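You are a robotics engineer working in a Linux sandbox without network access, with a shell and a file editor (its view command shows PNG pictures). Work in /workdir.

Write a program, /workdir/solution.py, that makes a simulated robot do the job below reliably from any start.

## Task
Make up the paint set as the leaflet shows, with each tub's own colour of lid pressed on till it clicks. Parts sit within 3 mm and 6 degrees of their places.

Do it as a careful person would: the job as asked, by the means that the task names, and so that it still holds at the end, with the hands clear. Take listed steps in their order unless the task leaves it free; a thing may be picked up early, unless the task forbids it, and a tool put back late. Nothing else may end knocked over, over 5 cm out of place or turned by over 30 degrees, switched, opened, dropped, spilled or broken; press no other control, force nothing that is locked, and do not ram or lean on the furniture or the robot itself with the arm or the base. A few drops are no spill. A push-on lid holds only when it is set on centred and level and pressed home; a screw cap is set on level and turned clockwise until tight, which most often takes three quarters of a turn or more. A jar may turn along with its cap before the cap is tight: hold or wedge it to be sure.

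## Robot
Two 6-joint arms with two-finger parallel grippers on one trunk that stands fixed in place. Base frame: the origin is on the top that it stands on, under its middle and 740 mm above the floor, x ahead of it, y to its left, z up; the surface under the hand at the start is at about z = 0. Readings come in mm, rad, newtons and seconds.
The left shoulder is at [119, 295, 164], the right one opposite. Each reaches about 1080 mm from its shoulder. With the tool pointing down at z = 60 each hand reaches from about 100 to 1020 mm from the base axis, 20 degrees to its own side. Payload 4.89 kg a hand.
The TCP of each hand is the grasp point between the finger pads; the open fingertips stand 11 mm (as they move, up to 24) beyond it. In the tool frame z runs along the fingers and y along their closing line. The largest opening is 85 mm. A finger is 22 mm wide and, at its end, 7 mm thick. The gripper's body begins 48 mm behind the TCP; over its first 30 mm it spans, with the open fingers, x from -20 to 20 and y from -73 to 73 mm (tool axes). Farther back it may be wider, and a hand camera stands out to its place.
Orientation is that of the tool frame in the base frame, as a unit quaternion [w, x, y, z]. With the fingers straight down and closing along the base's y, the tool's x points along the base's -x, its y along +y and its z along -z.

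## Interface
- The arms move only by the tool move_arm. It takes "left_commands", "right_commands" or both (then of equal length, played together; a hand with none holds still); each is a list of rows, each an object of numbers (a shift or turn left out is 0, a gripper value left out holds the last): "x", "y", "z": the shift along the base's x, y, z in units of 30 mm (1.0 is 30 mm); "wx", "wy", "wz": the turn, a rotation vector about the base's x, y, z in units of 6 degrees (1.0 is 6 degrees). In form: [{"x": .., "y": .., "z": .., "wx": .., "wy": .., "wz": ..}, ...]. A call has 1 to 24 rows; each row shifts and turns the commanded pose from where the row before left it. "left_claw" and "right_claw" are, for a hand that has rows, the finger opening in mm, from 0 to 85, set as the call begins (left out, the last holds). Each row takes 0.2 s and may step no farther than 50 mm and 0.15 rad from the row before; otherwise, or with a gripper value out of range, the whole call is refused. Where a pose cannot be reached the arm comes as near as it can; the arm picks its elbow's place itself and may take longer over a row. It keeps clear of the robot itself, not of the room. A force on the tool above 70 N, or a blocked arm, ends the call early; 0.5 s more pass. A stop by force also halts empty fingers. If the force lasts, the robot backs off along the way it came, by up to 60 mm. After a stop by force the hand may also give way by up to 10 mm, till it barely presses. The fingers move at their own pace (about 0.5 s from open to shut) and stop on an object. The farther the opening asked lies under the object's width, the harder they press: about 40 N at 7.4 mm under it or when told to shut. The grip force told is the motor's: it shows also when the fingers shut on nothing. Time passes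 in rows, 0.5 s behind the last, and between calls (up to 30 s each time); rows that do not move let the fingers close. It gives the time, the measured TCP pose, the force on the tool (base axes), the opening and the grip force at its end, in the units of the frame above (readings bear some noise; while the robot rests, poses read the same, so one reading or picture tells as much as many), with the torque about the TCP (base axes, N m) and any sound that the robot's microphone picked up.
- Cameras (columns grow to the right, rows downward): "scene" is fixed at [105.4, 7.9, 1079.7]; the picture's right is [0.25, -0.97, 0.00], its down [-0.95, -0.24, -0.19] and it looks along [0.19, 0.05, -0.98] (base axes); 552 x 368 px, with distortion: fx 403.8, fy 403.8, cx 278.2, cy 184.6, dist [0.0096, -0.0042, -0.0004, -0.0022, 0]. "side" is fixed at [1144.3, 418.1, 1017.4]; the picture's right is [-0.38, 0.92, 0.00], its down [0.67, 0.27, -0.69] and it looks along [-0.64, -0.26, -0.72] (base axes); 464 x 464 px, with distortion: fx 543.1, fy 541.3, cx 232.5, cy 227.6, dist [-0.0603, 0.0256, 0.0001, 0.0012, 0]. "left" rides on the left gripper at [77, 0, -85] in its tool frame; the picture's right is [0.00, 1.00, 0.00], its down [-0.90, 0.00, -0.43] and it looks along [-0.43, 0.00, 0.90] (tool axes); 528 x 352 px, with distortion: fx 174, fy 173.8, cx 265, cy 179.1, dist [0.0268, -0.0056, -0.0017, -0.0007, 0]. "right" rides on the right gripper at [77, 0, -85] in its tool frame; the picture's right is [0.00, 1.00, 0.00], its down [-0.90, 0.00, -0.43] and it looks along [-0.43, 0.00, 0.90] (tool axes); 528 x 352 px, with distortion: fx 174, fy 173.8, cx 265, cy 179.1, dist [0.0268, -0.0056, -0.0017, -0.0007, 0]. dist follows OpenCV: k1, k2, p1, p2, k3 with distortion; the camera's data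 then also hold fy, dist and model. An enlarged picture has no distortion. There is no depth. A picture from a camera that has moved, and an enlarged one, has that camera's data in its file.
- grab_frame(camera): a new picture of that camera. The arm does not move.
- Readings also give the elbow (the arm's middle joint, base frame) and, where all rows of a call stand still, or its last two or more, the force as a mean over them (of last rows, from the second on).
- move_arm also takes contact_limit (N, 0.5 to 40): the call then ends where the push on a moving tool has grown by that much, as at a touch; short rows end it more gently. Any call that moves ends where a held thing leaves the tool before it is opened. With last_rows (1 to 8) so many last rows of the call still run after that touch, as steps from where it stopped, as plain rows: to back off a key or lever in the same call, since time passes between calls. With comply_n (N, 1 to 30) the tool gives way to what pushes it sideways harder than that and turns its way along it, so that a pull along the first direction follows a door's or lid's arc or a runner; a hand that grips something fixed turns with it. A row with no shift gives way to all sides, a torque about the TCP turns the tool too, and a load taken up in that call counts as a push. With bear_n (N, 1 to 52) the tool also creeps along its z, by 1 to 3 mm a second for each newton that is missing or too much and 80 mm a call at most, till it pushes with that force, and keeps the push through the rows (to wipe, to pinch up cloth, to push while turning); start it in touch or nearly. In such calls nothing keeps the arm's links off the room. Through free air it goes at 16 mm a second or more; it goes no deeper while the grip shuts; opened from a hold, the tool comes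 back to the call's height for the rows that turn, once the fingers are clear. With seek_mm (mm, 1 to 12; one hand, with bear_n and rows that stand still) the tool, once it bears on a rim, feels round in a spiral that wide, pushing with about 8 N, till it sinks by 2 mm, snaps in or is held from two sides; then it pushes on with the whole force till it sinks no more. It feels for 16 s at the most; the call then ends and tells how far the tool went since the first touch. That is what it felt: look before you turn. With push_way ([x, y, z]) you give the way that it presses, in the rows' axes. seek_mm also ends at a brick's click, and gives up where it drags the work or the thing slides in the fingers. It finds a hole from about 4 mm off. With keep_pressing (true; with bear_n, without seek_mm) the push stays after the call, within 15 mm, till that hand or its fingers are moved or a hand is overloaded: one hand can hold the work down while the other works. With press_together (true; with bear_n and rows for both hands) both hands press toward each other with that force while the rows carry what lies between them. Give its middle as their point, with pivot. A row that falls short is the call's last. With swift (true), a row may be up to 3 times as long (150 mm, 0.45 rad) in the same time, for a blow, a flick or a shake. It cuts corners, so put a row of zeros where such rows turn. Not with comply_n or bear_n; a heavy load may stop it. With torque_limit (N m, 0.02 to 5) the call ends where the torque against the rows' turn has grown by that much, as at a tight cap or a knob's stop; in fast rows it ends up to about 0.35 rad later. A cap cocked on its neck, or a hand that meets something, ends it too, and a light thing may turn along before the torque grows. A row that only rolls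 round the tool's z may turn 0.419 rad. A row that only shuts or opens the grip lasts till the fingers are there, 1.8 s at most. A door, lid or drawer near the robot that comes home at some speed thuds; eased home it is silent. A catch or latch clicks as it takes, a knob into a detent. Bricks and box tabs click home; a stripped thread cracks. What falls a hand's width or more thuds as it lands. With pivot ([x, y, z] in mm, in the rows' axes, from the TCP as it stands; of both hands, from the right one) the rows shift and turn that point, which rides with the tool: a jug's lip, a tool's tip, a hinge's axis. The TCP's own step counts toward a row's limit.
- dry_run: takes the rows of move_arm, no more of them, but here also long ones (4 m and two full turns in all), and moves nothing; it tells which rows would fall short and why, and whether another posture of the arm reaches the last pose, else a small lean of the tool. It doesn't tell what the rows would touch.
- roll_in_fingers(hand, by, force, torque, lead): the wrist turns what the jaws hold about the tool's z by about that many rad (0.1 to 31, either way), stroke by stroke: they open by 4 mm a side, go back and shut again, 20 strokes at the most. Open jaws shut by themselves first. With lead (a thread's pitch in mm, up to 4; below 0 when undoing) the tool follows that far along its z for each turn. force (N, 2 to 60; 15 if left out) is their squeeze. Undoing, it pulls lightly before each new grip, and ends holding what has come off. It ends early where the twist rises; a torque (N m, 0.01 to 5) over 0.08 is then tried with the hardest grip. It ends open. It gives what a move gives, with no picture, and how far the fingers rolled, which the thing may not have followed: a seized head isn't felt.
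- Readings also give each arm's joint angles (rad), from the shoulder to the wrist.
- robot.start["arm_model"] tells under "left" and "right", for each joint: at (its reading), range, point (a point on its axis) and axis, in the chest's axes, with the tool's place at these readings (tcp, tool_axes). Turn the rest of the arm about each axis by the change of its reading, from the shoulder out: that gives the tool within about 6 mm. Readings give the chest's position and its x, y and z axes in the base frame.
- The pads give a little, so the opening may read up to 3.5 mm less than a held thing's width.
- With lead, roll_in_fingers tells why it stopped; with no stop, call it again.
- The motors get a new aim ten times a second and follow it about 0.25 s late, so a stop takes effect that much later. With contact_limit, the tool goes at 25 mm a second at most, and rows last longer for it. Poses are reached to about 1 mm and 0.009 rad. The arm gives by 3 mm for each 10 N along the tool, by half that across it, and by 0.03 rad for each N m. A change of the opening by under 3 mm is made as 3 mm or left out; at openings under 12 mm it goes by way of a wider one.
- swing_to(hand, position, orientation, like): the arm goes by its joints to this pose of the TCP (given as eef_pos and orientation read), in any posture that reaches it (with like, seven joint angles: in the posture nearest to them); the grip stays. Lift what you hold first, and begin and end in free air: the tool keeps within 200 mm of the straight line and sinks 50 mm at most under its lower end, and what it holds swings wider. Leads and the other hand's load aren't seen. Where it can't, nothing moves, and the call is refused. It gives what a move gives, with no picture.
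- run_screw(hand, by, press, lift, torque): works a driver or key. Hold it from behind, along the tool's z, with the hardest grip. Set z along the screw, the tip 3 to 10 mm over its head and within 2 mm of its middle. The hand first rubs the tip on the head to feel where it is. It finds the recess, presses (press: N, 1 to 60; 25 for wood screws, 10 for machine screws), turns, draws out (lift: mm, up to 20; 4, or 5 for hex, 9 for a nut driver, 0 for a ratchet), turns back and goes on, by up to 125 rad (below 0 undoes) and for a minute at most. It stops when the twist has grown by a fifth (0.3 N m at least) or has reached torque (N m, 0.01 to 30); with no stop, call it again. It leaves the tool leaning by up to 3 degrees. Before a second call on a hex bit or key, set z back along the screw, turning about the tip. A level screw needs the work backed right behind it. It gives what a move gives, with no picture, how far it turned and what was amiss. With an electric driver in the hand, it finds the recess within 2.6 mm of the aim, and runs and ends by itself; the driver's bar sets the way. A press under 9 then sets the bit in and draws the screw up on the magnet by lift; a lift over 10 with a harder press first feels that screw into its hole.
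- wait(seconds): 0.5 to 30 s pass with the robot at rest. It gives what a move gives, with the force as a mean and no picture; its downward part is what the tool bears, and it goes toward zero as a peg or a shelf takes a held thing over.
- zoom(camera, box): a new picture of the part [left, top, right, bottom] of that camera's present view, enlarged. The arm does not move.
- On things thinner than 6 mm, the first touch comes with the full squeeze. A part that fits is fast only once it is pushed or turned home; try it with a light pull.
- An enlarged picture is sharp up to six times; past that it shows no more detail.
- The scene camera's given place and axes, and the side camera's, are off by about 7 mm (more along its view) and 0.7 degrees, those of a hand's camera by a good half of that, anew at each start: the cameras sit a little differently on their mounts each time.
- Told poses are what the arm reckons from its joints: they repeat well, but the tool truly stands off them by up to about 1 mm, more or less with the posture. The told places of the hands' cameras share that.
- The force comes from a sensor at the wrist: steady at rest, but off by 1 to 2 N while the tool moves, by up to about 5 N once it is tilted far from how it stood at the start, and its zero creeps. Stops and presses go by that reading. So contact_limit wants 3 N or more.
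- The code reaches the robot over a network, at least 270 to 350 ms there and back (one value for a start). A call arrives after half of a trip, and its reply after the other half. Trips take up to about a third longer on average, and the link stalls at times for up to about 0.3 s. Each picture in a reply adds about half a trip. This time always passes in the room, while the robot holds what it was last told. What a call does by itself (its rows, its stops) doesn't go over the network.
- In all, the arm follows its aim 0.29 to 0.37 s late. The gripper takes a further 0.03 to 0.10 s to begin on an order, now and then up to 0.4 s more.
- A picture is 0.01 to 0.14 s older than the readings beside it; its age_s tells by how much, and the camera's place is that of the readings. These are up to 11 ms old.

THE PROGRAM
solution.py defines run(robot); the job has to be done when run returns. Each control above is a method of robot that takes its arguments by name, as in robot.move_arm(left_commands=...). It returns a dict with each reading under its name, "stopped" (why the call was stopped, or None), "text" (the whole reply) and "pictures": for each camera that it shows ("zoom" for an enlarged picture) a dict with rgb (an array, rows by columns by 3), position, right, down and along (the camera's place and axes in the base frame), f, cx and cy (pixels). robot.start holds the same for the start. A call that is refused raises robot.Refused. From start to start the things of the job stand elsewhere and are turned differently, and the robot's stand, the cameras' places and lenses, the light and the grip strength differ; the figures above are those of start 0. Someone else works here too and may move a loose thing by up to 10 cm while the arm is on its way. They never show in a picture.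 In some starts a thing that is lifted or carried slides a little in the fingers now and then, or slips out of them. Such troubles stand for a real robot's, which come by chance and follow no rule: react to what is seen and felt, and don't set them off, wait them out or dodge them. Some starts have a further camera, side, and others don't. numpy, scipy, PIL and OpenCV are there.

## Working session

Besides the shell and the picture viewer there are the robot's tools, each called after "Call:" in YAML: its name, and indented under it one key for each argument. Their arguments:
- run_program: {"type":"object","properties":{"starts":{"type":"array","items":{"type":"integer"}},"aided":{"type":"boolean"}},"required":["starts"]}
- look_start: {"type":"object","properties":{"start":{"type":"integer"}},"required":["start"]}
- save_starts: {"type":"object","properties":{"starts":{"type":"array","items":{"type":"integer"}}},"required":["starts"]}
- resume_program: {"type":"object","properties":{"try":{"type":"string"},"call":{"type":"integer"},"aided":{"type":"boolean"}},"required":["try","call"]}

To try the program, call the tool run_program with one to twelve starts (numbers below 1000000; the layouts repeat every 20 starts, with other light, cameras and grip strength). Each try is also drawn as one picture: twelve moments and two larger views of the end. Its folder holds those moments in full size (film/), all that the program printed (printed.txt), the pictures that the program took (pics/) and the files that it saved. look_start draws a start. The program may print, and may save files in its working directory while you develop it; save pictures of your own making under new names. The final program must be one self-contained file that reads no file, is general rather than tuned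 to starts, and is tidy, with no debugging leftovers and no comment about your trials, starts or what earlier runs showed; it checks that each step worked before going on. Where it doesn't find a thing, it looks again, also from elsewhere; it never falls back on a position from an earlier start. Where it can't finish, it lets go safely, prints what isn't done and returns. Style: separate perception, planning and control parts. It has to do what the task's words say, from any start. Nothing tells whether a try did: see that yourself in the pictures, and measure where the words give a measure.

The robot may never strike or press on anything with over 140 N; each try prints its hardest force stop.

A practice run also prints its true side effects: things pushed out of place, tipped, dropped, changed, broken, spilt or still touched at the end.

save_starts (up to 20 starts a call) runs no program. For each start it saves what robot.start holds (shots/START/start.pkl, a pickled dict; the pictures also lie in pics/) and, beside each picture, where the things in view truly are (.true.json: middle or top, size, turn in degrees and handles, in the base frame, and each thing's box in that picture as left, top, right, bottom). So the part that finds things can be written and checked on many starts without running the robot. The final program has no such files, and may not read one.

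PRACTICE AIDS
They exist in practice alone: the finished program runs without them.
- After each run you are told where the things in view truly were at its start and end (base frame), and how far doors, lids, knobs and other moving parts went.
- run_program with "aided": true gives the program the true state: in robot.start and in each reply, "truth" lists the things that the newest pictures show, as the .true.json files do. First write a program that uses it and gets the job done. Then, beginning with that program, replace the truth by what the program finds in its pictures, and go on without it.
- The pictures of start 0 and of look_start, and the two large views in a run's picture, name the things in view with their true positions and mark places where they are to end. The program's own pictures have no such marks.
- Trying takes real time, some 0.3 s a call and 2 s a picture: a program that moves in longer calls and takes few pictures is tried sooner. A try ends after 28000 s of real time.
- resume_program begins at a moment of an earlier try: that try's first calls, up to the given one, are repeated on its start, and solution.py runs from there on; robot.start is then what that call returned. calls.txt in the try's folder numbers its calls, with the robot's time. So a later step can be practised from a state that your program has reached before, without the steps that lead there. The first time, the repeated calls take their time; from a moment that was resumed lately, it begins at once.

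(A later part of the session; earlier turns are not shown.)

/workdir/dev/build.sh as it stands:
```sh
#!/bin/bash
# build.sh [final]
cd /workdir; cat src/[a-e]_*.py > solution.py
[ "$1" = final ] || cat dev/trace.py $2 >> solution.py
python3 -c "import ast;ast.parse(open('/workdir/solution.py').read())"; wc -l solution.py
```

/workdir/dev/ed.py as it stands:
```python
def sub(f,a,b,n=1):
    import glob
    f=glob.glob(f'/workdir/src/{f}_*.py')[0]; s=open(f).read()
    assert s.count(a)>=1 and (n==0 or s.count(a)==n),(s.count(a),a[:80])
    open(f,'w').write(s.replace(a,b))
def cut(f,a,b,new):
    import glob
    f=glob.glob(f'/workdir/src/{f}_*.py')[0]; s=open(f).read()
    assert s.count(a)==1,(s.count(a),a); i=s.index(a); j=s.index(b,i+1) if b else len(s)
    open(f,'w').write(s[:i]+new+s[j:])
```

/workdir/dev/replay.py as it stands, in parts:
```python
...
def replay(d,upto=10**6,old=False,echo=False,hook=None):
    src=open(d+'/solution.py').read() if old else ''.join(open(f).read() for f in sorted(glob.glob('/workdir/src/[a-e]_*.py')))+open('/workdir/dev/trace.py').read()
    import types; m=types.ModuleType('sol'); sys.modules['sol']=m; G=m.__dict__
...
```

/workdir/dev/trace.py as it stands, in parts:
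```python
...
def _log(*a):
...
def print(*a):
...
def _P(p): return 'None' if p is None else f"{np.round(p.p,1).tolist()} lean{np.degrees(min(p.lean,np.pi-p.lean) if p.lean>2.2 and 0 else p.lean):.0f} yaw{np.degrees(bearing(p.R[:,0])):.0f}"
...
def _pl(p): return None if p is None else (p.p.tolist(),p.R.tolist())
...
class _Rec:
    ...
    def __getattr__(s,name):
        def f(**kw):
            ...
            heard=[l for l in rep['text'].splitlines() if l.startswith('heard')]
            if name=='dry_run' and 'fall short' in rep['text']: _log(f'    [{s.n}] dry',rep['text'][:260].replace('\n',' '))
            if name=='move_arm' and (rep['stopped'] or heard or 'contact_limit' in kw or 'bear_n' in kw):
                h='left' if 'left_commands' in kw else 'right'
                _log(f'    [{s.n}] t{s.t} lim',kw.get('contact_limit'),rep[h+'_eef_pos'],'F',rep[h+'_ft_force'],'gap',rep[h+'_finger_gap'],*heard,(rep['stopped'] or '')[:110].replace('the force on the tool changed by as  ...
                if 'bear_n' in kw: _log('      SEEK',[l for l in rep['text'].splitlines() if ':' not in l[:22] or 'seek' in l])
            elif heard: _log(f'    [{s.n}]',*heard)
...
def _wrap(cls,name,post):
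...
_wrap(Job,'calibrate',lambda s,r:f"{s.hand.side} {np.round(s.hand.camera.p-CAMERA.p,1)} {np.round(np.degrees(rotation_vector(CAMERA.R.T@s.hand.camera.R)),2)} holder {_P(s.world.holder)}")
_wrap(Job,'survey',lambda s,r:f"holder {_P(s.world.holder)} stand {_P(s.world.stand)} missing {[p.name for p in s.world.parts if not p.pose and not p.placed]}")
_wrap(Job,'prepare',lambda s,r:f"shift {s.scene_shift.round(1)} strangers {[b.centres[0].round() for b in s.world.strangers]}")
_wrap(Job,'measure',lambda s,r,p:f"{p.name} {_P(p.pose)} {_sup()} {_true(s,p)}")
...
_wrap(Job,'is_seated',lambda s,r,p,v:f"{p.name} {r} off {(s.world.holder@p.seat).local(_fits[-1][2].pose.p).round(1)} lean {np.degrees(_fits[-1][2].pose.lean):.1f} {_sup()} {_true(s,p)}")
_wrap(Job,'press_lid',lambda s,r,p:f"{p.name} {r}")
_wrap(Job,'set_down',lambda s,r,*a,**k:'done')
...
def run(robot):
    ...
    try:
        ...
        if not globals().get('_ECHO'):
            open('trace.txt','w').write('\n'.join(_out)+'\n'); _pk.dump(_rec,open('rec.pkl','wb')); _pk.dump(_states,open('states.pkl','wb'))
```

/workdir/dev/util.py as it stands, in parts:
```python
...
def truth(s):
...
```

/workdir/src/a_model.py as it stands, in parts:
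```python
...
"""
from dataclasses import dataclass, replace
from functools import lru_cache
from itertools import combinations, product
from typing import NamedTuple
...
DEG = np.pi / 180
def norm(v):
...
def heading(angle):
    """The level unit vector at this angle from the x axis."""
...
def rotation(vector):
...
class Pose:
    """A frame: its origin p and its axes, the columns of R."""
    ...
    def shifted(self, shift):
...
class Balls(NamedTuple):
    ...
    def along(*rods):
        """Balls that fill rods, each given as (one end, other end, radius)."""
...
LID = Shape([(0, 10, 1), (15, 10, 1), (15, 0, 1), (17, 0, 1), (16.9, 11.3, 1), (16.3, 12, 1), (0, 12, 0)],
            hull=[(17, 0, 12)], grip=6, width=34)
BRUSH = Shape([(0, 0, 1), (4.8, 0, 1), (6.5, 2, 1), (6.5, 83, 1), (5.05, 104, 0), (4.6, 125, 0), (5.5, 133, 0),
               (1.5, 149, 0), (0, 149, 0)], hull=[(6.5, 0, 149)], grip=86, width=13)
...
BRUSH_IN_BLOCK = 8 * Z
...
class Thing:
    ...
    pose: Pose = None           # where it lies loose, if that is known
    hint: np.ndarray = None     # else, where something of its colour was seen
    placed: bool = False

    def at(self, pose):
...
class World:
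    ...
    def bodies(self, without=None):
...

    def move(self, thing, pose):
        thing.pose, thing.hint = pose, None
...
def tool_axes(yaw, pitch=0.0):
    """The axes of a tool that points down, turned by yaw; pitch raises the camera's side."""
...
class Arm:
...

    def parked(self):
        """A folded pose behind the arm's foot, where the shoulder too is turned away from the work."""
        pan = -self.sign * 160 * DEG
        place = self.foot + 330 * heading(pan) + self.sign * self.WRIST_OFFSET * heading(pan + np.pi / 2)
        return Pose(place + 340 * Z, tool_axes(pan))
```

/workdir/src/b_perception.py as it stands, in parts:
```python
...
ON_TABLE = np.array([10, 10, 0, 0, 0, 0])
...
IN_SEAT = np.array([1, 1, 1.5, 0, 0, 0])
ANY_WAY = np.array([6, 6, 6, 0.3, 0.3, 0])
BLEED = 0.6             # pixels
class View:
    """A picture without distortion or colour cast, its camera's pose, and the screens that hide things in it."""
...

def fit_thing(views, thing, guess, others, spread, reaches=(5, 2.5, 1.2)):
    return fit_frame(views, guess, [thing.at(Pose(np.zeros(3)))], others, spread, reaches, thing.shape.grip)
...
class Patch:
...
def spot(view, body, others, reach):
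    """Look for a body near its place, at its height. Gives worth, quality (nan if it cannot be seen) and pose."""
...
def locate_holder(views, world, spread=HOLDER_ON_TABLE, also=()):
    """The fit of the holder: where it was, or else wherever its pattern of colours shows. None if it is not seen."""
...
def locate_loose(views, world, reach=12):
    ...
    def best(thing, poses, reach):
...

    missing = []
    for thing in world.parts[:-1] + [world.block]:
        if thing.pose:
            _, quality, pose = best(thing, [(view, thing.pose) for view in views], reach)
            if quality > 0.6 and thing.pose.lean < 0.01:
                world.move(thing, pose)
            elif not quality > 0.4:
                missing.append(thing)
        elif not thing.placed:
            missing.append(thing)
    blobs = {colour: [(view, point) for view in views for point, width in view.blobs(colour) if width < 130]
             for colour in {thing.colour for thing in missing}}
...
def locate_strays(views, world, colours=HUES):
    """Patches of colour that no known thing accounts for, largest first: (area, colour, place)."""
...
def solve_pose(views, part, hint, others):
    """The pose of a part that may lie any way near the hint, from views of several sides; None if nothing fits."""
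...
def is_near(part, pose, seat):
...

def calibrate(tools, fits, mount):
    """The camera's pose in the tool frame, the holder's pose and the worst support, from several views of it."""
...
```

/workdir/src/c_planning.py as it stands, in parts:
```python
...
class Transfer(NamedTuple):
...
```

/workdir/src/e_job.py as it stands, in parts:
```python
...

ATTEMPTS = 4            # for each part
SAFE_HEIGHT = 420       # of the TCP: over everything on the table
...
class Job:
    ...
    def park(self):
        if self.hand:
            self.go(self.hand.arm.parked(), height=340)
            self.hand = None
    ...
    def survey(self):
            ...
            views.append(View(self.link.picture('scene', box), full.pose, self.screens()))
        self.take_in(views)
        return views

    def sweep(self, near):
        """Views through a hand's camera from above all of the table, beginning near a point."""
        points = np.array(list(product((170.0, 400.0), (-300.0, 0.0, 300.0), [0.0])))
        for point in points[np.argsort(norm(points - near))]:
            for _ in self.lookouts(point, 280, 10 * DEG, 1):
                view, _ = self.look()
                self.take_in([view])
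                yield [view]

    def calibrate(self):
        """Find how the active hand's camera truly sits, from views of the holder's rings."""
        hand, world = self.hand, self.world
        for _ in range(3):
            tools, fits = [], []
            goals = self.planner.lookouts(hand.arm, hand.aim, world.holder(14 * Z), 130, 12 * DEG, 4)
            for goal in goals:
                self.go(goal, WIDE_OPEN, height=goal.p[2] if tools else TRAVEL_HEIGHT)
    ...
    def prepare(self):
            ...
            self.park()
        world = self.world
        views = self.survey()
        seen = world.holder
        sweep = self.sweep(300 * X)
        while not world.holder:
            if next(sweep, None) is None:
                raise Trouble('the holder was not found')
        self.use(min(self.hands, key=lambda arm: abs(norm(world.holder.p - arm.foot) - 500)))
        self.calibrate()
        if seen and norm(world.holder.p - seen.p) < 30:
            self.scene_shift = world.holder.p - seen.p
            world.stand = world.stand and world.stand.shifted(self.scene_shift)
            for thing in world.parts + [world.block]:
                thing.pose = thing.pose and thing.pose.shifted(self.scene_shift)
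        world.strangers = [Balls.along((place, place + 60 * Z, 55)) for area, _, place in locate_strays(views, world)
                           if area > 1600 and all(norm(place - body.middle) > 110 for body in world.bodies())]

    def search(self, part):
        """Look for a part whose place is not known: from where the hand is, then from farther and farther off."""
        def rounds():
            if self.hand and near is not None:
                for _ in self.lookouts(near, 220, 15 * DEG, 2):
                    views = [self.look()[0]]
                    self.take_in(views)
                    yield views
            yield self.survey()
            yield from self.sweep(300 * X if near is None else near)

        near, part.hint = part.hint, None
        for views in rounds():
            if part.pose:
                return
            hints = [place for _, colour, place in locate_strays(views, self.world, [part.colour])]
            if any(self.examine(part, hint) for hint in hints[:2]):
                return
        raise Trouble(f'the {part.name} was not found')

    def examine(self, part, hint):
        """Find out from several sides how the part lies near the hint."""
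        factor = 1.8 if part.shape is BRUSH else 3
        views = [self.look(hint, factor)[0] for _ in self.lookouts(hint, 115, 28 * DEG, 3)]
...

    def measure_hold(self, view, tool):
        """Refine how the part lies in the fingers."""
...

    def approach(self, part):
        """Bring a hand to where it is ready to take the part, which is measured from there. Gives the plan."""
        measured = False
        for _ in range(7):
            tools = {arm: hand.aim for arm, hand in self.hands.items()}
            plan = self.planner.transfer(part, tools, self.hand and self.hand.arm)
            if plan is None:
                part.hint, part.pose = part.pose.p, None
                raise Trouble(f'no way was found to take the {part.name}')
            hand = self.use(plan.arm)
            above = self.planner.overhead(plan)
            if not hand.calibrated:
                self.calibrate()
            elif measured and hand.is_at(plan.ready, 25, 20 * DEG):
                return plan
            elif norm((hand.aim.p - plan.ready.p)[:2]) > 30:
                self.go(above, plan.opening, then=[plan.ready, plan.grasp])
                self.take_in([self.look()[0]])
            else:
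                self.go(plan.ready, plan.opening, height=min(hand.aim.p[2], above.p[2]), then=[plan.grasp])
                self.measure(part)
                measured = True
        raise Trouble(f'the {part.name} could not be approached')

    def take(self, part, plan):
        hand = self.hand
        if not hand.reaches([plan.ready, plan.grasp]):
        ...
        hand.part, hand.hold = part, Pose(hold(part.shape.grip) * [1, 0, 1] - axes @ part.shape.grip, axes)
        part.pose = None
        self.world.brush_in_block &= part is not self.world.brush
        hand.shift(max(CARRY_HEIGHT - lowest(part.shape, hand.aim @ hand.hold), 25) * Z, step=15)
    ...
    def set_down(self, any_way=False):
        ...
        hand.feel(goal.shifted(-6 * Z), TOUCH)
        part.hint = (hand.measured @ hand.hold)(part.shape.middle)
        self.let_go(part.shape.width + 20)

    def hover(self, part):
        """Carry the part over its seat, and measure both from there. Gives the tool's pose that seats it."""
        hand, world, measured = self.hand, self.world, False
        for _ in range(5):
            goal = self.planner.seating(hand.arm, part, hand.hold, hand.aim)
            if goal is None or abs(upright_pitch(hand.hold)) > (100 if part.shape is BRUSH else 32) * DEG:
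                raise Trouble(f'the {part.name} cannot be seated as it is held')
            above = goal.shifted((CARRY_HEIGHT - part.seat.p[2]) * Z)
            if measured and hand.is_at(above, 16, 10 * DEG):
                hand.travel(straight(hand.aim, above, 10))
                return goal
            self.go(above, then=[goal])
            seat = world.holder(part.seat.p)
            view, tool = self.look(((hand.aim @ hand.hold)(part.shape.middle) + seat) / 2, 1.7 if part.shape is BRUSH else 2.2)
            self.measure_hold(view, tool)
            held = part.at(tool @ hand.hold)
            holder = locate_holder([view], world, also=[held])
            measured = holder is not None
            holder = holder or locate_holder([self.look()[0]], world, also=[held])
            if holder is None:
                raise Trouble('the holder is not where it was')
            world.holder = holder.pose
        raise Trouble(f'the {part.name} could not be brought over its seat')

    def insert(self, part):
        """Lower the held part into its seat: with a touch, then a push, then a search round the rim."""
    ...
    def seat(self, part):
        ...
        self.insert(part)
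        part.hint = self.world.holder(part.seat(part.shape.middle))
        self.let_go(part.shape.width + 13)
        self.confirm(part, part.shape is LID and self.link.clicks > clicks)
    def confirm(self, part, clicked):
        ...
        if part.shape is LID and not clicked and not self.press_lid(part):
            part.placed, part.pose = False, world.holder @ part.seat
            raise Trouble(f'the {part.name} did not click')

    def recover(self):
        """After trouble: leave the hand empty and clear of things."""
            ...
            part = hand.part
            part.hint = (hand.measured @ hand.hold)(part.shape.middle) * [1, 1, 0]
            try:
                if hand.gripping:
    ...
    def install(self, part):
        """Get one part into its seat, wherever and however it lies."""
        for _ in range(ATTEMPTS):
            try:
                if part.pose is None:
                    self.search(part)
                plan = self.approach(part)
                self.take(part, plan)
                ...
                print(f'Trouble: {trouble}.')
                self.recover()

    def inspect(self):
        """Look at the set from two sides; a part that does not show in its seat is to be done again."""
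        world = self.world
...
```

```bash
cd /workdir; cat > tmp/e4.py <<'EOF'
import sys; sys.path.insert(0,'dev')
from ed import *
sub('a',"from dataclasses import dataclass, replace","from dataclasses import dataclass")
sub('a',"""    hint: np.ndarray = None     # else, where something of its colour was seen
""","""    hint: np.ndarray = None     # else, where it was last
    upset: bool = False         # it may lie any way, and on anything
""")
cut('a','    def parked(',None,'''    def parked(self):
        """A pose behind the arm's foot, where shoulder and elbow too are turned away from the work."""
        pan = -self.sign * 160 * DEG
        place = self.foot + 540 * heading(pan) + self.sign * self.WRIST_OFFSET * heading(pan + np.pi / 2)
        return Pose(place + 280 * Z, tool_axes(pan))


''')
sub('a','''    def move(self, thing, pose):''','''    def missing(self):
        return [thing for thing in self.parts[:-1] + [self.block] if not (thing.pose or thing.placed)]

    def lose(self, thing, hint):
        """Note that the thing is somewhere near the hint, no one knows how."""
        thing.pose, thing.hint, thing.upset, thing.placed = None, hint, True, False

    def move(self, thing, pose):''')
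sub('b','''    missing = []
    for thing in world.parts[:-1] + [world.block]:
        if thing.pose:
            _, quality, pose = best(thing, [(view, thing.pose) for view in views], reach)
            if quality > 0.6 and thing.pose.lean < 0.01:
                world.move(thing, pose)
            elif not quality > 0.4:
                missing.append(thing)
        elif not thing.placed:
            missing.append(thing)
''','''    missing = [thing for thing in world.missing() if not thing.upset]
    for thing in world.parts[:-1] + [world.block]:
        if thing.pose and not thing.upset:
            _, quality, pose = best(thing, [(view, thing.pose) for view in views], reach)
            if quality > 0.6:
                world.move(thing, pose)
            elif not quality > 0.4:
                missing.append(thing)
''')
sub('e',"self.go(self.hand.arm.parked(), height=340)","self.go(self.hand.arm.parked(), height=280)")
cut('e',"    def sweep(","    def calibrate(",'''    def sweep(self, near):
        """Views through a hand's camera from above all of the table, beginning near a point."""
        points = np.array(list(product((170.0, 400.0), (-300.0, 0.0, 300.0), [0.0])))
        for point in points[np.argsort(norm(points - near))]:
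            for _ in self.lookouts(point, 280, 10 * DEG, 1):
                yield [self.look()[0]]

    def wider_views(self, near):
        """Views of the table, first round a point and then farther and farther off."""
        for _ in self.lookouts(near * [1, 1, 0], 220, 15 * DEG, 2):
            yield [self.look()[0]]
        if not (self.hand and self.hand.part):
            yield self.survey()
        yield from self.sweep(near)

''')
sub('e',"""        self.take_in(views)
        return views
""","        return views
".replace("XX","")) if 0 else None
EOF
sed -i '/^sub(.e.,"""        self.take_in(views)$/,$d' tmp/e4.py
cat >> tmp/e4.py <<'EOF'
sub('e',"        self.take_in(views)\n        return views\n","        return views\n")
cut('e',"        world = self.world\n        views = self.survey()","    def measure_hold(",'''        world = self.world
        views = self.survey()
        seen = world.holder if self.take_in(views) else None
        if not seen and not any(map(self.take_in, self.sweep(300 * X))):
            raise Trouble('the holder was not found')
        self.use(min(self.hands, key=lambda arm: abs(norm(world.holder.p - arm.foot) - 500)))
        self.calibrate()
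        if seen and norm(world.holder.p - seen.p) < 30:
            self.scene_shift = world.holder.p - seen.p
            world.stand = world.stand and world.stand.shifted(self.scene_shift)
            for thing in world.parts + [world.block]:
                thing.pose = thing.pose and thing.pose.shifted(self.scene_shift)
        sweep = self.sweep(world.holder.p)
        while world.missing() and (more := next(sweep, None)):
            self.take_in(more)
        world.strangers = [Balls.along((place, place + 60 * Z, 55)) for area, _, place in locate_strays(views, world)
                           if area > 1600 and all(norm(place - body.middle) > 110 for body in world.bodies())]

    def search(self, part):
        """Look for a part whose place is not known."""
        world, tried = self.world, []
        near, seat = 300 * X if part.hint is None else part.hint, world.holder(part.seat(part.shape.middle))
        for views in self.wider_views(near):
            self.take_in(views)
            if part.pose:
                return
            hints = [place for _, _, place in locate_strays(views, world, [part.colour])][:2]
            for hint in hints + [seat] * (norm((near - seat)[:2]) < 50):
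                if all(norm((hint - other)[:2]) > 15 for other in tried):
                    tried.append(hint)
                    if self.examine(part, hint):
                        return
        raise Trouble(f'the {part.name} was not found')

    def examine(self, part, hint):
        """Find out from several sides how the part lies near the hint."""
        factor = 1.8 if part.shape is BRUSH else 3
        views = [self.look(hint, factor)[0] for _ in self.lookouts(hint, 115, 28 * DEG, 3)]
        pose = views and solve_pose(views, part, hint, self.world.bodies(without=part))
        if pose:
            part.upset = pose.lean > 10 * DEG or pose.p[2] > 4
            self.world.move(part, pose if part.upset else Pose(pose(part.shape.middle) * [1, 1, 0]))
        return bool(pose)

    def measure(self, part):
        """Refine the pose of the part under the hand. Gives whether it was there."""
        world = self.world
        view, _ = self.look(part.at(part.pose).middle, 2.5)
        thing = world.block if part is world.brush and world.brush_in_block else part
        others = [] if thing is world.block else world.bodies(without=part)
        was = thing.pose
        _, quality, guess = spot(view, thing.at(was), others, 20)
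        if quality > 0.5:
            others = [part.at(guess.shifted(BRUSH_IN_BLOCK))] if thing is world.block else others
            fit = fit_thing([view], thing, guess, others, AS_SEEN if thing.upset else ON_TABLE, reaches=(3, 1.5, 1.2))
            if fit.support > 0.6:
                world.move(thing, fit.pose)
                return True
        self.take_in([self.look()[0]])
        if norm(thing.pose.p - was.p) < 10:
            part.pose, part.hint, part.upset, thing.pose = None, was.p, thing is part, None
            raise Trouble(f'the {part.name} is not as it was seen')
        return False

''')
sub('b',"ANY_WAY = np","AS_SEEN = np.array([3, 3, 0.5, 0.03, 0.03, 0])\nANY_WAY = np")
sub('b','''def fit_thing(views, thing, guess, others, spread, reaches=(5, 2.5, 1.2)):''','''def fit_thing(views, thing, guess, others, spread, reaches=(5, 2.5, 1.2)):''')
cut('e',"    def approach(","    def take(",'''    def approach(self, part):
        """Bring a hand to where it is ready to take the part, which is measured from there. Gives the plan."""
        measured, moves = False, 0
        for _ in range(30):
            tools = {arm: hand.aim for arm, hand in self.hands.items()}
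            plan = self.planner.transfer(part, tools, self.hand and self.hand.arm)
            if plan is None or moves > 8:
                break
            hand = self.use(plan.arm)
            above = self.planner.overhead(plan)
            if measured and hand.is_at(plan.ready, 25, 20 * DEG):
                return plan
            with suppress(Blocked):
                if not hand.calibrated:
                    self.calibrate()
                elif norm((hand.aim.p - plan.ready.p)[:2]) > 30:
                    self.go(above, plan.opening, then=[plan.ready, plan.grasp])
                    self.take_in([self.look()[0]])
                else:
                    self.go(plan.ready, plan.opening, height=min(hand.aim.p[2], above.p[2]), then=[plan.grasp])
                    measured = self.measure(part)
                moves += 1
        part.hint, part.pose = part.pose.p, None
        raise Trouble(f'no way was found to take the {part.name}')

''')
sub('a',"from dataclasses","from contextlib import suppress\nfrom dataclasses")
sub('e',"        part.hint = (hand.measured @ hand.hold)(part.shape.middle)\n","        self.world.lose(part, (hand.measured @ hand.hold)(part.shape.middle))\n")
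sub('e',"        part.pose = None\n        self.world.brush_in_block &=","        self.world.lose(part, part.pose.p)\n        self.world.brush_in_block &=")
cut('e',"    def hover(","    def insert(",'''    def hover(self, part):
        """Carry the part over its seat, and measure both from there. Gives the tool's pose that seats it."""
        hand, world, measured = self.hand, self.world, False
        for _ in range(12):
            goal = self.planner.seating(hand.arm, part, hand.hold, hand.aim)
            if goal is None or abs(upright_pitch(hand.hold)) > (100 if part.shape is BRUSH else 32) * DEG:
                raise Trouble(f'the {part.name} cannot be seated as it is held')
            above = goal.shifted((CARRY_HEIGHT - part.seat.p[2]) * Z)
            if measured and hand.is_at(above, 16, 10 * DEG):
                hand.travel(straight(hand.aim, above, 10))
                return goal
            with suppress(Blocked):
                self.go(above, then=[goal])
                between = ((hand.aim @ hand.hold)(part.shape.middle) + world.holder(part.seat.p)) / 2
                view, tool = self.look(between, 1.7 if part.shape is BRUSH else 2.2)
                self.measure_hold(view, tool)
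                holder = locate_holder([view], world, also=[part.at(tool @ hand.hold)])
                measured = holder is not None
                if measured:
                    world.holder = holder.pose
                elif not any(map(self.take_in, chain([[self.look()[0]]], self.wider_views(world.holder.p)))):
                    raise Trouble('the holder was not found')
        raise Trouble(f'the {part.name} could not be brought over its seat')

''')
sub('a',"from itertools import combinations","from itertools import chain, combinations")
sub('e',"        part.hint = self.world.holder(part.seat(part.shape.middle))\n        self.let_go","        part.hint = self.world.holder(part.seat.p)\n        self.let_go")
sub('e',"            part.placed, part.pose = False, world.holder @ part.seat\n","            world.lose(part, world.holder(part.seat.p))\n")
sub('e',"            part.hint = (hand.measured @ hand.hold)(part.shape.middle) * [1, 1, 0]\n","            part.hint = (hand.measured @ hand.hold)(part.shape.middle)\n")
sub('e','''        for _ in range(ATTEMPTS):
            try:
                if part.pose is None:
                    self.search(part)
''','''        self.planner.refused.clear()
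        for _ in range(ATTEMPTS):
            try:
                if part.pose is None:
                    self.search(part)
                if is_near(part, part.pose, self.world.holder @ part.seat) and self.accept(part):
                    return
''')
sub('e','''    def recover(self):''','''    def accept(self, part):
        """Take a part that was found in its seat as placed; a lid has to be pressed home first."""
        pose, part.pose = part.pose, None
        part.placed = part.shape is not LID or self.press_lid(part)
        part.pose = None if part.placed else pose
        return part.placed

    def recover(self):''')
sub('e',"ATTEMPTS = 4 ","ATTEMPTS = 6 ")
sub('e',"        self.recover()\n        undone","        self.recover()\n        with suppress(Trouble):\n            self.park()\n        undone")
EOF
python3 tmp/e4.py; cat > tmp/b_err.py <<'EOF'

_hv=Job.hover; _rng=np.random.default_rng(1)
def _hover(self,part):
    g=_hv(self,part); e=_rng.uniform(1.5,3)*heading(np.array(_rng.uniform(0,6.3)))
    _log('   injected',e.round(1)); self.hand.travel([self.hand.aim.shifted(e)]); return g.shifted(e)
Job.hover=_hover
EOF
dev/build.sh dev tmp/b_err.py
```

```text
1823 solution.py
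```

Call:
run_program:
  starts: [1]
  aided: true

```text
start 1: the program ran to its end; ended at 598 s after 344 calls; force stops 0; side effects: none; picture: runs/010_start1/film.png
truly, at the start (base frame, mm): paint holder middle [188.0, 152.0, 19.0], turned 150.0 degrees; red paint tub middle [444.0, 269.0, 15.0], turned 7.0 degrees; orange paint tub middle [181.0, 385.0, 15.0], turned 114.0 degrees; yellow paint tub middle [395.0, 345.0, 15.0], turned 78.0 degrees; green paint tub middle [205.0, 309.0, 15.0], turned -95.0 degrees; blue paint tub middle [383.0, 130.0, 15.0], turned -116.0 degrees; purple paint tub middle [465.0, 163.0, 15.0], turned 65.0 degrees; chubby brush middle [400.0, 4.0, 83.0], turned -110.0 degrees; red tub lid middle [119.0, -40.0, 6.0], turned 165.0 degrees; orange tub lid middle [506.0, -110.0, 6.0], turned -179.0 degrees; yellow tub lid middle [291.0, -60.0, 6.0], turned -67.0 degrees; green tub lid middle [535.0, -2.0, 6.0], turned 143.0 degrees; blue tub lid middle [441.0, -198.0, 6.0], turned -83.0 degrees; purple tub lid middle [253.0, -173.0, 6.0], turned 42.0 degrees; leaflet middle [634.0, 255.0, 133.0], turned -93.0 degrees; brush block middle [400.0, 4.0, 18.0], turned -110.0 degrees
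truly, at the end (base frame, mm): paint holder middle [185.0, 154.0, 19.0], turned 150.0 degrees; red paint tub middle [241.0, 87.0, 23.0], turned 6.0 degrees; orange paint tub middle [191.0, 116.0, 23.0], turned 98.0 degrees; yellow paint tub middle [141.0, 144.0, 23.0], turned 93.0 degrees; green paint tub middle [272.0, 139.0, 23.0], turned -108.0 degrees; blue paint tub middle [220.0, 169.0, 23.0], turned -98.0 degrees; purple paint tub middle [171.0, 198.0, 23.0], turned 97.0 degrees; chubby brush middle [92.0, 172.0, 83.0], turned -80.0 degrees; red tub lid middle [241.0, 87.0, 37.0], turned 161.0 degrees; orange tub lid middle [191.0, 116.0, 37.0], turned -134.0 degrees; yellow tub lid middle [141.0, 144.0, 37.0], turned -37.0 degrees; green tub lid middle [272.0, 139.0, 37.0], turned 159.0 degrees; blue tub lid middle [220.0, 169.0, 37.0], turned -23.0 degrees; purple tub lid middle [171.0, 198.0, 37.0], turned 101.0 degrees
Trouble: the fingers did not close on the red lid.
The paint set is made up.
```

```bash
cd /workdir; grep -v "measure:\|lim 5\|measure_hold" runs/010_start1/trace.txt | sed 's/stopped in row.*touch.*/touch/; s/F \[[^]]*\]//' | cut -c1-330 | head -120
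```

```text
  [14] t28.0 survey: holder None stand [550.0, 249.5, 0.0] lean0 yaw-3 missing ['yellow tub', 'orange tub', 'red tub', 'purple tub', 'blue tub', 'green tub', 'yellow lid', 'orange lid', 'red lid', 'purple lid', 'blue lid', 'green lid', 'brush']
  [28] t66.8 calibrate: right [-1.2  0.5 -0.6] [-0.24 -0.15 -0.03] holder [208.7, 139.9, 0.0] lean0 yaw150
  [28] t66.8 prepare: shift [-8.6  6.8  0. ] strangers []
  [39] t85.2 take: yellow tub right seat hold [ 0.3 -0.  37.4] pitch 0.1 gap 30.8
  [43] t91.0 hover: goal [143.2 142.2  45.8] holder [208.6 140. ] 150.5 sup0.93/286
   injected [ 2.2 -0.7  0. ]
    [45] t95.5 lim 4 [144.7, 142.1, 54.5]  gap 30.8 touch
    [46] t97.3 lim 9 [144.8, 142.1, 54.7]  gap 30.8 touch
    [47] t100.7 lim None [143.6, 143.1, 45.8]  gap 30.8 stopped in row 3 (right hand): it sank and bears again, or is held from two sides; the commanded pose is now t
      SEEK ["right joints allow a turn about the tool's z of: [1.047, -4.887]", 'the right tool went since the first touch: [-1.1, 1.1, -8.8]', 'stopped in row 3 (right hand): it sank and bears again, or is held from two sides; the commanded pose is now the measured one']
  [50] t104.4 is_seated: yellow tub True off [-0.6 -0.7 -1.1] lean 0.0 sup0.95/91 TRUE [144.0, 142.0, 23.0] tilt0 z[8.0, 38.0]
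    [51] dry right hand would fall short: row 14 (row 14: the arm would meet the robot's body; short by 15.0 mm and 0.0 rad; no clear posture reaches the last pose from here; it does with the tool turned by [-0.122, 0.227, 0.052] rad about the base axes)
    [52] dry right hand would fall short: row 14 (row 14: the arm would meet the robot's body; short by 15.0 mm and 0.0 rad; no clear posture reaches the last pose from here; it does with the tool turned by [-0.122, 0.227, 0.052] rad about the base axes)
    [53] dry right hand would fall short: row 14 (row 14: the arm would meet the robot's body; short by 15.0 mm and 0.0 rad; no clear posture reaches the last pose from here; it does with the tool turned by [-0.122, 0.227, 0.052] rad about the base axes)
    [54] dry right hand would fall short: row 14 (row 14: the arm would meet the robot's body; short by 15.0 mm and 0.0 rad; no clear posture reaches the last pose from here; it does with the tool turned by [-0.122, 0.227, 0.052] rad about the base axes)
    [55] dry right hand would fall short: row 13 (row 13: the arm would meet the robot's body; short by 17.0 mm and 0.0 rad; no clear posture reaches the last pose from here; it does with the tool turned by [-0.07, 0.227, 0.105] rad about the base axes)
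    [56] dry right hand would fall short: row 13 (row 13: the arm would meet the robot's body; short by 17.0 mm and 0.0 rad; no clear posture reaches the last pose from here; it does with the tool turned by [-0.07, 0.227, 0.105] rad about the base axes)
    [57] dry right hand would fall short: row 13 (row 13: the arm would meet the robot's body; short by 17.0 mm and 0.0 rad; no clear posture reaches the last pose from here; it does with the tool turned by [-0.07, 0.227, 0.105] rad about the base axes)
    [58] dry right hand would fall short: row 13 (row 13: the arm would meet the robot's body; short by 17.0 mm and 0.0 rad; no clear posture reaches the last pose from here; it does with the tool turned by [-0.07, 0.227, 0.105] rad about the base axes)
  [70] t130.5 take: orange tub right seat hold [ 3.6  0.  37.5] pitch -12.3 gap 30.8
  [74] t136.0 hover: goal [197.5 110.8  45.2] holder [209.  139.6] 150.5 sup0.95/333
   injected [ 1.6 -0.5  0. ]
    [76] t140.5 lim 4 [198.6, 110.3, 53.1]  gap 30.8 touch
    [77] t143.3 lim 9 [198.8, 110.2, 45.3]  gap 30.8 touch
  [80] t147.7 is_seated: orange tub True off [ 0.  -0.5 -0.8] lean 0.0 sup0.88/85 TRUE [195.0, 114.0, 23.0] tilt0 z[8.0, 38.0]
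  [91] t165.7 take: red tub right seat hold [ 0.1  0.  37.6] pitch 0.1 gap 30.8
  [95] t171.2 hover: goal [245.   85.4  46.1] holder [209.  139.8] 150.4 sup0.98/208
   injected [-1.8  0.9  0. ]
    [97] t175.7 lim 4 [244.0, 86.3, 54.4]  gap 30.8 touch
    [98] t177.4 lim 9 [244.3, 86.3, 54.2]  gap 30.8 touch
    [99] t180.6 lim None [243.8, 84.8, 45.8]  gap 30.8 stopped in row 3 (right hand): it sank and bears again, or is held from two sides; the commanded pose is now t
      SEEK ["right joints allow a turn about the tool's z of: [4.363, -1.571]", 'the right tool went since the first touch: [-0.3, -1.3, -8.2]', 'stopped in row 3 (right hand): it sank and bears again, or is held from two sides; the commanded pose is now the measured one']
  [102] t184.1 is_seated: red tub True off [ 0.6  0.5 -0.5] lean 0.0 sup0.99/90 TRUE [243.0, 85.0, 23.0] tilt0 z[8.0, 38.0]
  [113] t201.5 take: purple tub right seat hold [-0.5  0.  37.8] pitch -0.2 gap 30.8
  [117] t207.2 hover: goal [174.4 194.2  46.7] holder [208.9 139.9] 150.5 sup0.84/193
   injected [-2.3  1.5  0. ]
    [119] t211.8 lim 4 [172.2, 196.3, 55.3]  gap 30.8 touch
    [120] t213.5 lim 9 [172.2, 196.3, 55.3]  gap 30.8 touch
    [121] t219.3 lim None [173.3, 194.3, 46.0]  gap 30.8 stopped in row 3 (right hand): it sank and bears again, or is held from two sides; the commanded pose is now t
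      SEEK ["right joints allow a turn about the tool's z of: [4.363, -1.571]", 'the right tool went since the first touch: [1.0, -2.0, -9.5]', 'stopped in row 3 (right hand): it sank and bears again, or is held from two sides; the commanded pose is now the measured one']
  [124] t222.9 is_seated: purple tub True off [ 0.5  0.4 -0.9] lean 0.0 sup0.97/92 TRUE [172.0, 195.0, 23.0] tilt0 z[8.0, 38.0]
  [135] t240.4 take: blue tub right seat hold [-0.3 -0.  36.9] pitch -0.1 gap 30.8
  [139] t245.0 hover: goal [224.3 165.8  45.8] holder [208.6 139.9] 150.4 sup0.94/203
   injected [2.3 0.4 0. ]
    [141] t249.5 lim 4 [225.9, 166.2, 53.6]  gap 30.8 touch
    [142] t251.4 lim 9 [225.3, 166.5, 53.1]  gap 30.8 touch
    [143] t254.6 lim None [224.8, 166.0, 45.2]  gap 30.8 stopped in row 3 (right hand): it sank and bears again, or is held from two sides; the commanded pose is now t
      SEEK ["right joints allow a turn about the tool's z of: [4.538, -1.396]", 'the right tool went since the first touch: [-0.6, -0.3, -7.9]', 'stopped in row 3 (right hand): it sank and bears again, or is held from two sides; the commanded pose is now the measured one']
  [146] t258.1 is_seated: blue tub True off [-0.3 -0.5 -1. ] lean 0.0 sup0.98/92 TRUE [224.0, 166.0, 23.0] tilt0 z[8.0, 38.0]
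  [157] t274.8 take: green tub right seat hold [ 0.3 -0.  37.1] pitch -0.0 gap 30.8
  [161] t279.5 hover: goal [274.5 137.2  45.9] holder [208.8 139.5] 150.5 sup0.99/149
   injected [-2.5 -0.6  0. ]
    [163] t284.1 lim 4 [271.8, 137.2, 53.8]  gap 30.8 touch
    [164] t286.9 lim 9 [272.3, 136.8, 45.7]  gap 30.8 touch
  [167] t290.5 is_seated: green tub True off [ 0.6 -0.1 -0.7] lean 0.0 sup0.98/92 TRUE [272.0, 137.0, 23.0] tilt0 z[8.0, 38.0]
  [178] t307.5 take: yellow lid right seat hold [-0.   0.  25.5] pitch -0.2 gap 33.6
  [182] t312.6 hover: goal [141.8 143.1  56.5] holder [207.1 140. ] 150.2 sup0.85/113
   injected [ 0.5 -1.9  0. ]
    [184] t316.2 lim 4 [142.6, 141.1, 62.1]  gap 33.6 touch
    [185] t319.3 lim 16 [142.7, 142.1, 56.9]  gap 33.6 heard: snap touch
  [188] t322.8 is_seated: yellow lid True off [-0.7  0.5 -0.1] lean 0.0 sup1.00/28 TRUE [142.0, 142.0, 37.0] tilt0 z[31.0, 43.0]
  [199] t340.9 take: orange lid right seat hold [-0.4 -0.  25.7] pitch 0.2 gap 34.0
  [203] t348.0 hover: goal [191.7 113.9  56.9] holder [206.8 139.8] 150.1 sup0.92/130
   injected [-1.9  0.5  0. ]
    [205] t351.4 lim 4 [190.2, 114.8, 63.2]  gap 34.0 touch
    [206] t354.5 lim 16 [191.1, 114.4, 56.9]  gap 34.0 heard: snap touch
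  [209] t358.0 is_seated: orange lid True off [0.3 0.3 0.7] lean 0.0 sup1.00/30 TRUE [192.0, 114.0, 37.0] tilt0 z[31.0, 43.0]
## Trouble: the fingers did not close on the red lid.
  [226] MOVED red lid [120. -40.   0.] -> [  79. -108.    0.]
  [237] t398.9 take: red lid right seat hold [-0.  -0.  26.1] pitch 0.1 gap 34.0
  [241] t404.4 hover: goal [243.   84.9  57.1] holder [207.5 139.4] 150.3 sup0.89/115
   injected [-1.4  1.   0. ]
    [243] t407.9 lim 4 [241.8, 85.3, 62.3]  gap 34.0 touch
    [244] t410.5 lim 16 [242.2, 85.6, 57.3]  gap 34.0 heard: snap touch
  [247] t414.1 is_seated: red lid True off [ 0.2 -0.1  0.7] lean 0.0 sup1.00/31 TRUE [242.0, 86.0, 37.0] tilt0 z[31.0, 43.0]
  [258] t431.5 take: purple lid right seat hold [ 0.2  0.  25.8] pitch 0.1 gap 34.0
  [262] t437.7 hover: goal [171.5 195.2  56.8] holder [207.2 139.8] 150.2 sup0.81/120
   injected [-0.1  1.8  0. ]
    [264] t441.3 lim 4 [171.4, 197.5, 63.7]  gap 34.0 touch
    [265] t443.9 lim 16 [171.6, 197.2, 61.3]  gap 34.4 touch
    [266] t451.8 lim None [171.2, 198.1, 54.4]  gap 34.0 heard: snap stopped in row 3 (right hand): it sank and bears again, or is held from two sides; the commanded pose is now t
      SEEK ["right joints allow a turn about the tool's z of: [4.887, -1.047]", 'the right tool went since the first touch: [-0.4, 1.4, -2.4]', 'stopped in row 3 (right hand): it sank and bears again, or is held from two sides; the commanded pose is now the measured one']
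  [269] t455.4 is_seated: purple lid True off [ 0.1 -0.5 -0.2] lean 0.0 sup1.00/28 TRUE [170.0, 198.0, 37.0] tilt0 z[31.0, 43.0]
  [280] t474.1 take: blue lid right seat hold [ 0.3 -0.  25.4] pitch -0.1 gap 33.6
  [284] t481.0 hover: goal [220.8 168.1  56.7] holder [206.2 141.9] 150.3 sup0.93/116
   injected [-0.5  2.6  0. ]
    [286] t484.6 lim 4 [220.3, 170.4, 63.2]  gap 33.6 touch
    [287] t487.1 lim 16 [220.5, 171.1, 60.9]  gap 34.0 touch
    [288] t492.3 lim None [220.6, 168.6, 54.3]  gap 33.6 heard: snap stopped in row 3 (right hand): it sank and bears again, or is held from two sides; the commanded pose is now t
      SEEK ["right joints allow a turn about the tool's z of: [5.061, -0.873]", 'the right tool went since the first touch: [0.1, -2.4, -6.2]', 'stopped in row 3 (right hand): it sank and bears again, or is held from two sides; the commanded pose is now the measured one']
  [291] t495.9 is_seated: blue lid True off [ 0.4 -0.2  0.2] lean 0.0 sup1.00/29 TRUE [220.0, 169.0, 37.0] tilt0 z[31.0, 43.0]
  [302] t515.1 take: green lid right seat hold [ 2.2 -0.  29.1] pitch -12.1 gap 34.0
  [306] t522.8 hover: goal [273.7 135.9  59.5] holder [206.2 141.9] 150.4 sup0.84/119
   injected [ 2.2 -0.2  0. ]
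    [308] t526.3 lim 4 [276.4, 136.0, 66.6]  gap 34.0 touch
    [309] t529.2 lim 16 [276.7, 136.3, 63.0]  gap 34.4 touch
    [310] t533.5 lim None [274.5, 134.8, 56.3]  gap 33.6 heard: snap stopped in row 3 (right hand): it sank and bears again, or is held from two sides; the commanded pose is now t
      SEEK ["right joints allow a turn about the tool's z of: [4.189, -1.745]", 'the right tool went since the first touch: [-2.0, -1.0, -6.5]', 'stopped in row 3 (right hand): it sank and bears again, or is held from two sides; the commanded pose is now the measured one']
  [313] t537.0 is_seated: green lid True off [-0.1  0.1 -0.2] lean 0.0 sup1.00/45 TRUE [272.0, 139.0, 37.0] tilt0 z[31.0, 43.0]
  [324] t553.8 take: brush right seat hold [  0.5   0.  106.7] pitch -0.2 gap 12.8
  [328] t559.9 hover: goal [ 93.6 174.3 114.2] holder [206.5 142.5] 150.0 sup0.73/122
   injected [-0.4 -2.9  0. ]
    [330] t564.9 lim 4 [94.0, 171.5, 114.7]  gap 12.8 touch
  [333] t568.4 is_seated: brush True off [1.5 1.1 0.2] lean 0.7 sup1.00/63 TRUE [92.0, 172.0, 83.0] tilt0 z[8.0, 157.0]
  [340] t579.5 is_seated: yellow lid True off [-0.1  0.  -0.4] lean 0.0 sup1.00/58 TRUE [141.0, 144.0, 37.0] tilt0 z[31.0, 43.0]
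  [340] t579.5 is_seated: orange lid True off [ 0.1  0.1 -0.1] lean 0.0 sup1.00/55 TRUE [191.0, 116.0, 37.0] tilt0 z[31.0, 43.0]
  [340] t579.5 is_seated: red lid True off [ 0.8 -0.   0.6] lean 0.0 sup1.00/68 TRUE [241.0, 87.0, 37.0] tilt0 z[31.0, 43.0]
  [340] t579.5 is_seated: purple lid True off [ 0.3 -0.8 -0.2] lean 0.0 sup1.00/52 TRUE [171.0, 198.0, 37.0] tilt0 z[31.0, 43.0]
  [340] t579.5 is_seated: blue lid True off [ 0.5 -0.3 -0.1] lean 0.0 sup1.00/59 TRUE [220.0, 169.0, 37.0] tilt0 z[31.0, 43.0]
  [340] t579.5 is_seated: green lid True off [-0.5  0.   1.1] lean 0.0 sup0.99/70 TRUE [272.0, 139.0, 37.0] tilt0 z[31.0, 43.0]
  [340] t579.5 is_seated: brush True off [0.5 0.3 0.7] lean 0.2 sup0.97/189 TRUE [92.0, 172.0, 83.0] tilt0 z[8.0, 157.0]
## The paint set is made up.
END t597.5 calls 344 cpu 35
```

```bash
cd /workdir; python3 -c "
import pickle;r=pickle.load(open('runs/010_start1/rec.pkl','rb'));print([t for t in r[0][2]['truth'] if 'lid' in t['name']][0])"
cat > tmp/b_drop.py <<'EOF'

_hv=Job.hover; _dropped=set(); _rng=None
_P_DROP=0.75
def _hover(self,part):
    global _rng
    hand=self.hand
    if _rng is None: _rng=np.random.default_rng(int(abs(self.world.holder.p[0])//10)+_SEED)
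    if part.name not in _dropped and (_dropped.add(part.name) or _rng.random()<_P_DROP):
        for _ in range(30):
            over=_rng.random()<0.5
            place=self.world.holder(np.array([_rng.uniform(-90,130),_rng.uniform(-60,60),0])) if over else hand.aim.p+_rng.uniform(0.1,0.7)*(self.world.holder.p-hand.aim.p)+_rng.normal(0,15,3)
            pitch=_rng.choice([0,0,15,-25,35,-45,55])*DEG*(0.3 if part.shape is BRUSH else 1)
            goal=Pose([*place[:2],hand.aim.p[2]+4],hand.aim.R@rotation(pitch*Y))
            try: self.go(goal); break
            except Blocked: pass
        self.planner.refused.clear()
        v=_rng.uniform(0,14)*heading(np.array(_rng.uniform(0,6.3)))
        path=[hand.aim.shifted(v*k) for k in (1,2)]
        if self.planner.room(hand.arm,path,45,self.planner.obstacles(hand.arm))<0: path=[hand.aim]*2
        hand.follow(path+path[-1:],part.shape.width+8); hand.set_claw(part.shape.width-9)
        _log('   DROP',part.name,'over holder' if over else 'over table',round(np.degrees(pitch)))
        hand.travel([hand.aim])
    return _hv(self,part)
Job.hover=_hover
_SEED=0
EOF
python3 - <<'EOF'
s=open('/workdir/dev/trace.py').read()
s=s.replace("_wrap(Job,'press_lid'","""_solves=[]
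_sp=solve_pose
def solve_pose(views,part,hint,others,*a,**k):
    r=_sp(views,part,hint,others,*a,**k)
    n=part.name.replace(' tub',' paint tub').replace(' lid',' tub lid'); n='chubby brush' if n=='brush' else n
    sh=lambda b:next(k for k in ('TUB','LID','BRUSH','BLOCK','RING','SOCKET') if globals()[k] is b.shape)
    _solves.append(dict(n=_R.n,name=part.name,hint=hint,truth=_R.truth.get(n),result=_pl(r),holder=_pl(_job.world.holder),others=[(sh(b),b.colour,_pl(b.pose)) for b in others],
        views=[dict(rgb=v.raw,f=v.f,c=v.centre,cam=_pl(v.pose),screens=[('box',_pl(s.pose),s.half) if isinstance(s,Box) else ('balls',s.centres,s.radii) for s in v.screens]) for v in views]))
    return r
_vi=View.__init__
def _vinit(self,p,*a): _vi(self,p,*a); self.raw=np.asarray(p['rgb'])
View.__init__=_vinit
_wrap(Job,'press_lid'""")
s=s.replace("_pk.dump(_states,open('states.pkl','wb'))","_pk.dump(_states,open('states.pkl','wb')); _pk.dump(_solves,open('solves.pkl','wb'))")
s=s.replace("""lambda s,r:f"holder {_P(s.world.holder)} stand {_P(s.world.stand)} missing {[p.name for p in s.world.parts if not p.pose and not p.placed]}")""","""lambda s,r:f"stand {_P(s.world.stand)}")""")
s=s.replace("strangers {[b","missing {[p.name for p in s.world.missing()]} strangers {[b")
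s=s.replace("""_log('      SEEK',[l for l in rep['text'].splitlines() if ':' not in l[:22] or 'seek' in l])""","""_log('      SEEK',[l for l in rep['text'].splitlines() if 'first touch' in l])""")
s=s.replace("(rep['stopped'] or '')[:110].replace('the force on the tool changed by as much as was asked','touch')","(rep['stopped'] or '').split('; the comm')[0].split('hand): ')[-1].replace('the force on the tool changed by as much as was asked','touch')[:70]")
s=s.replace("rep['text'][:260].replace","rep['text'][:130].replace")
open('/workdir/dev/trace.py','w').write(s)
EOF
sed -i 's/^ATTEMPTS = 6 /ATTEMPTS = 5 /' src/e_job.py; dev/build.sh dev tmp/b_drop.py
```

```text
{'name': 'red tub lid', 'centre': [119.0, -40.0, 6.0], 'size': [34.0, 34.0, 12.0], 'yaw': 165.0, 'tilt': 0, 'foot_top_z': [0.0, 12.0]}
1854 solution.py
```

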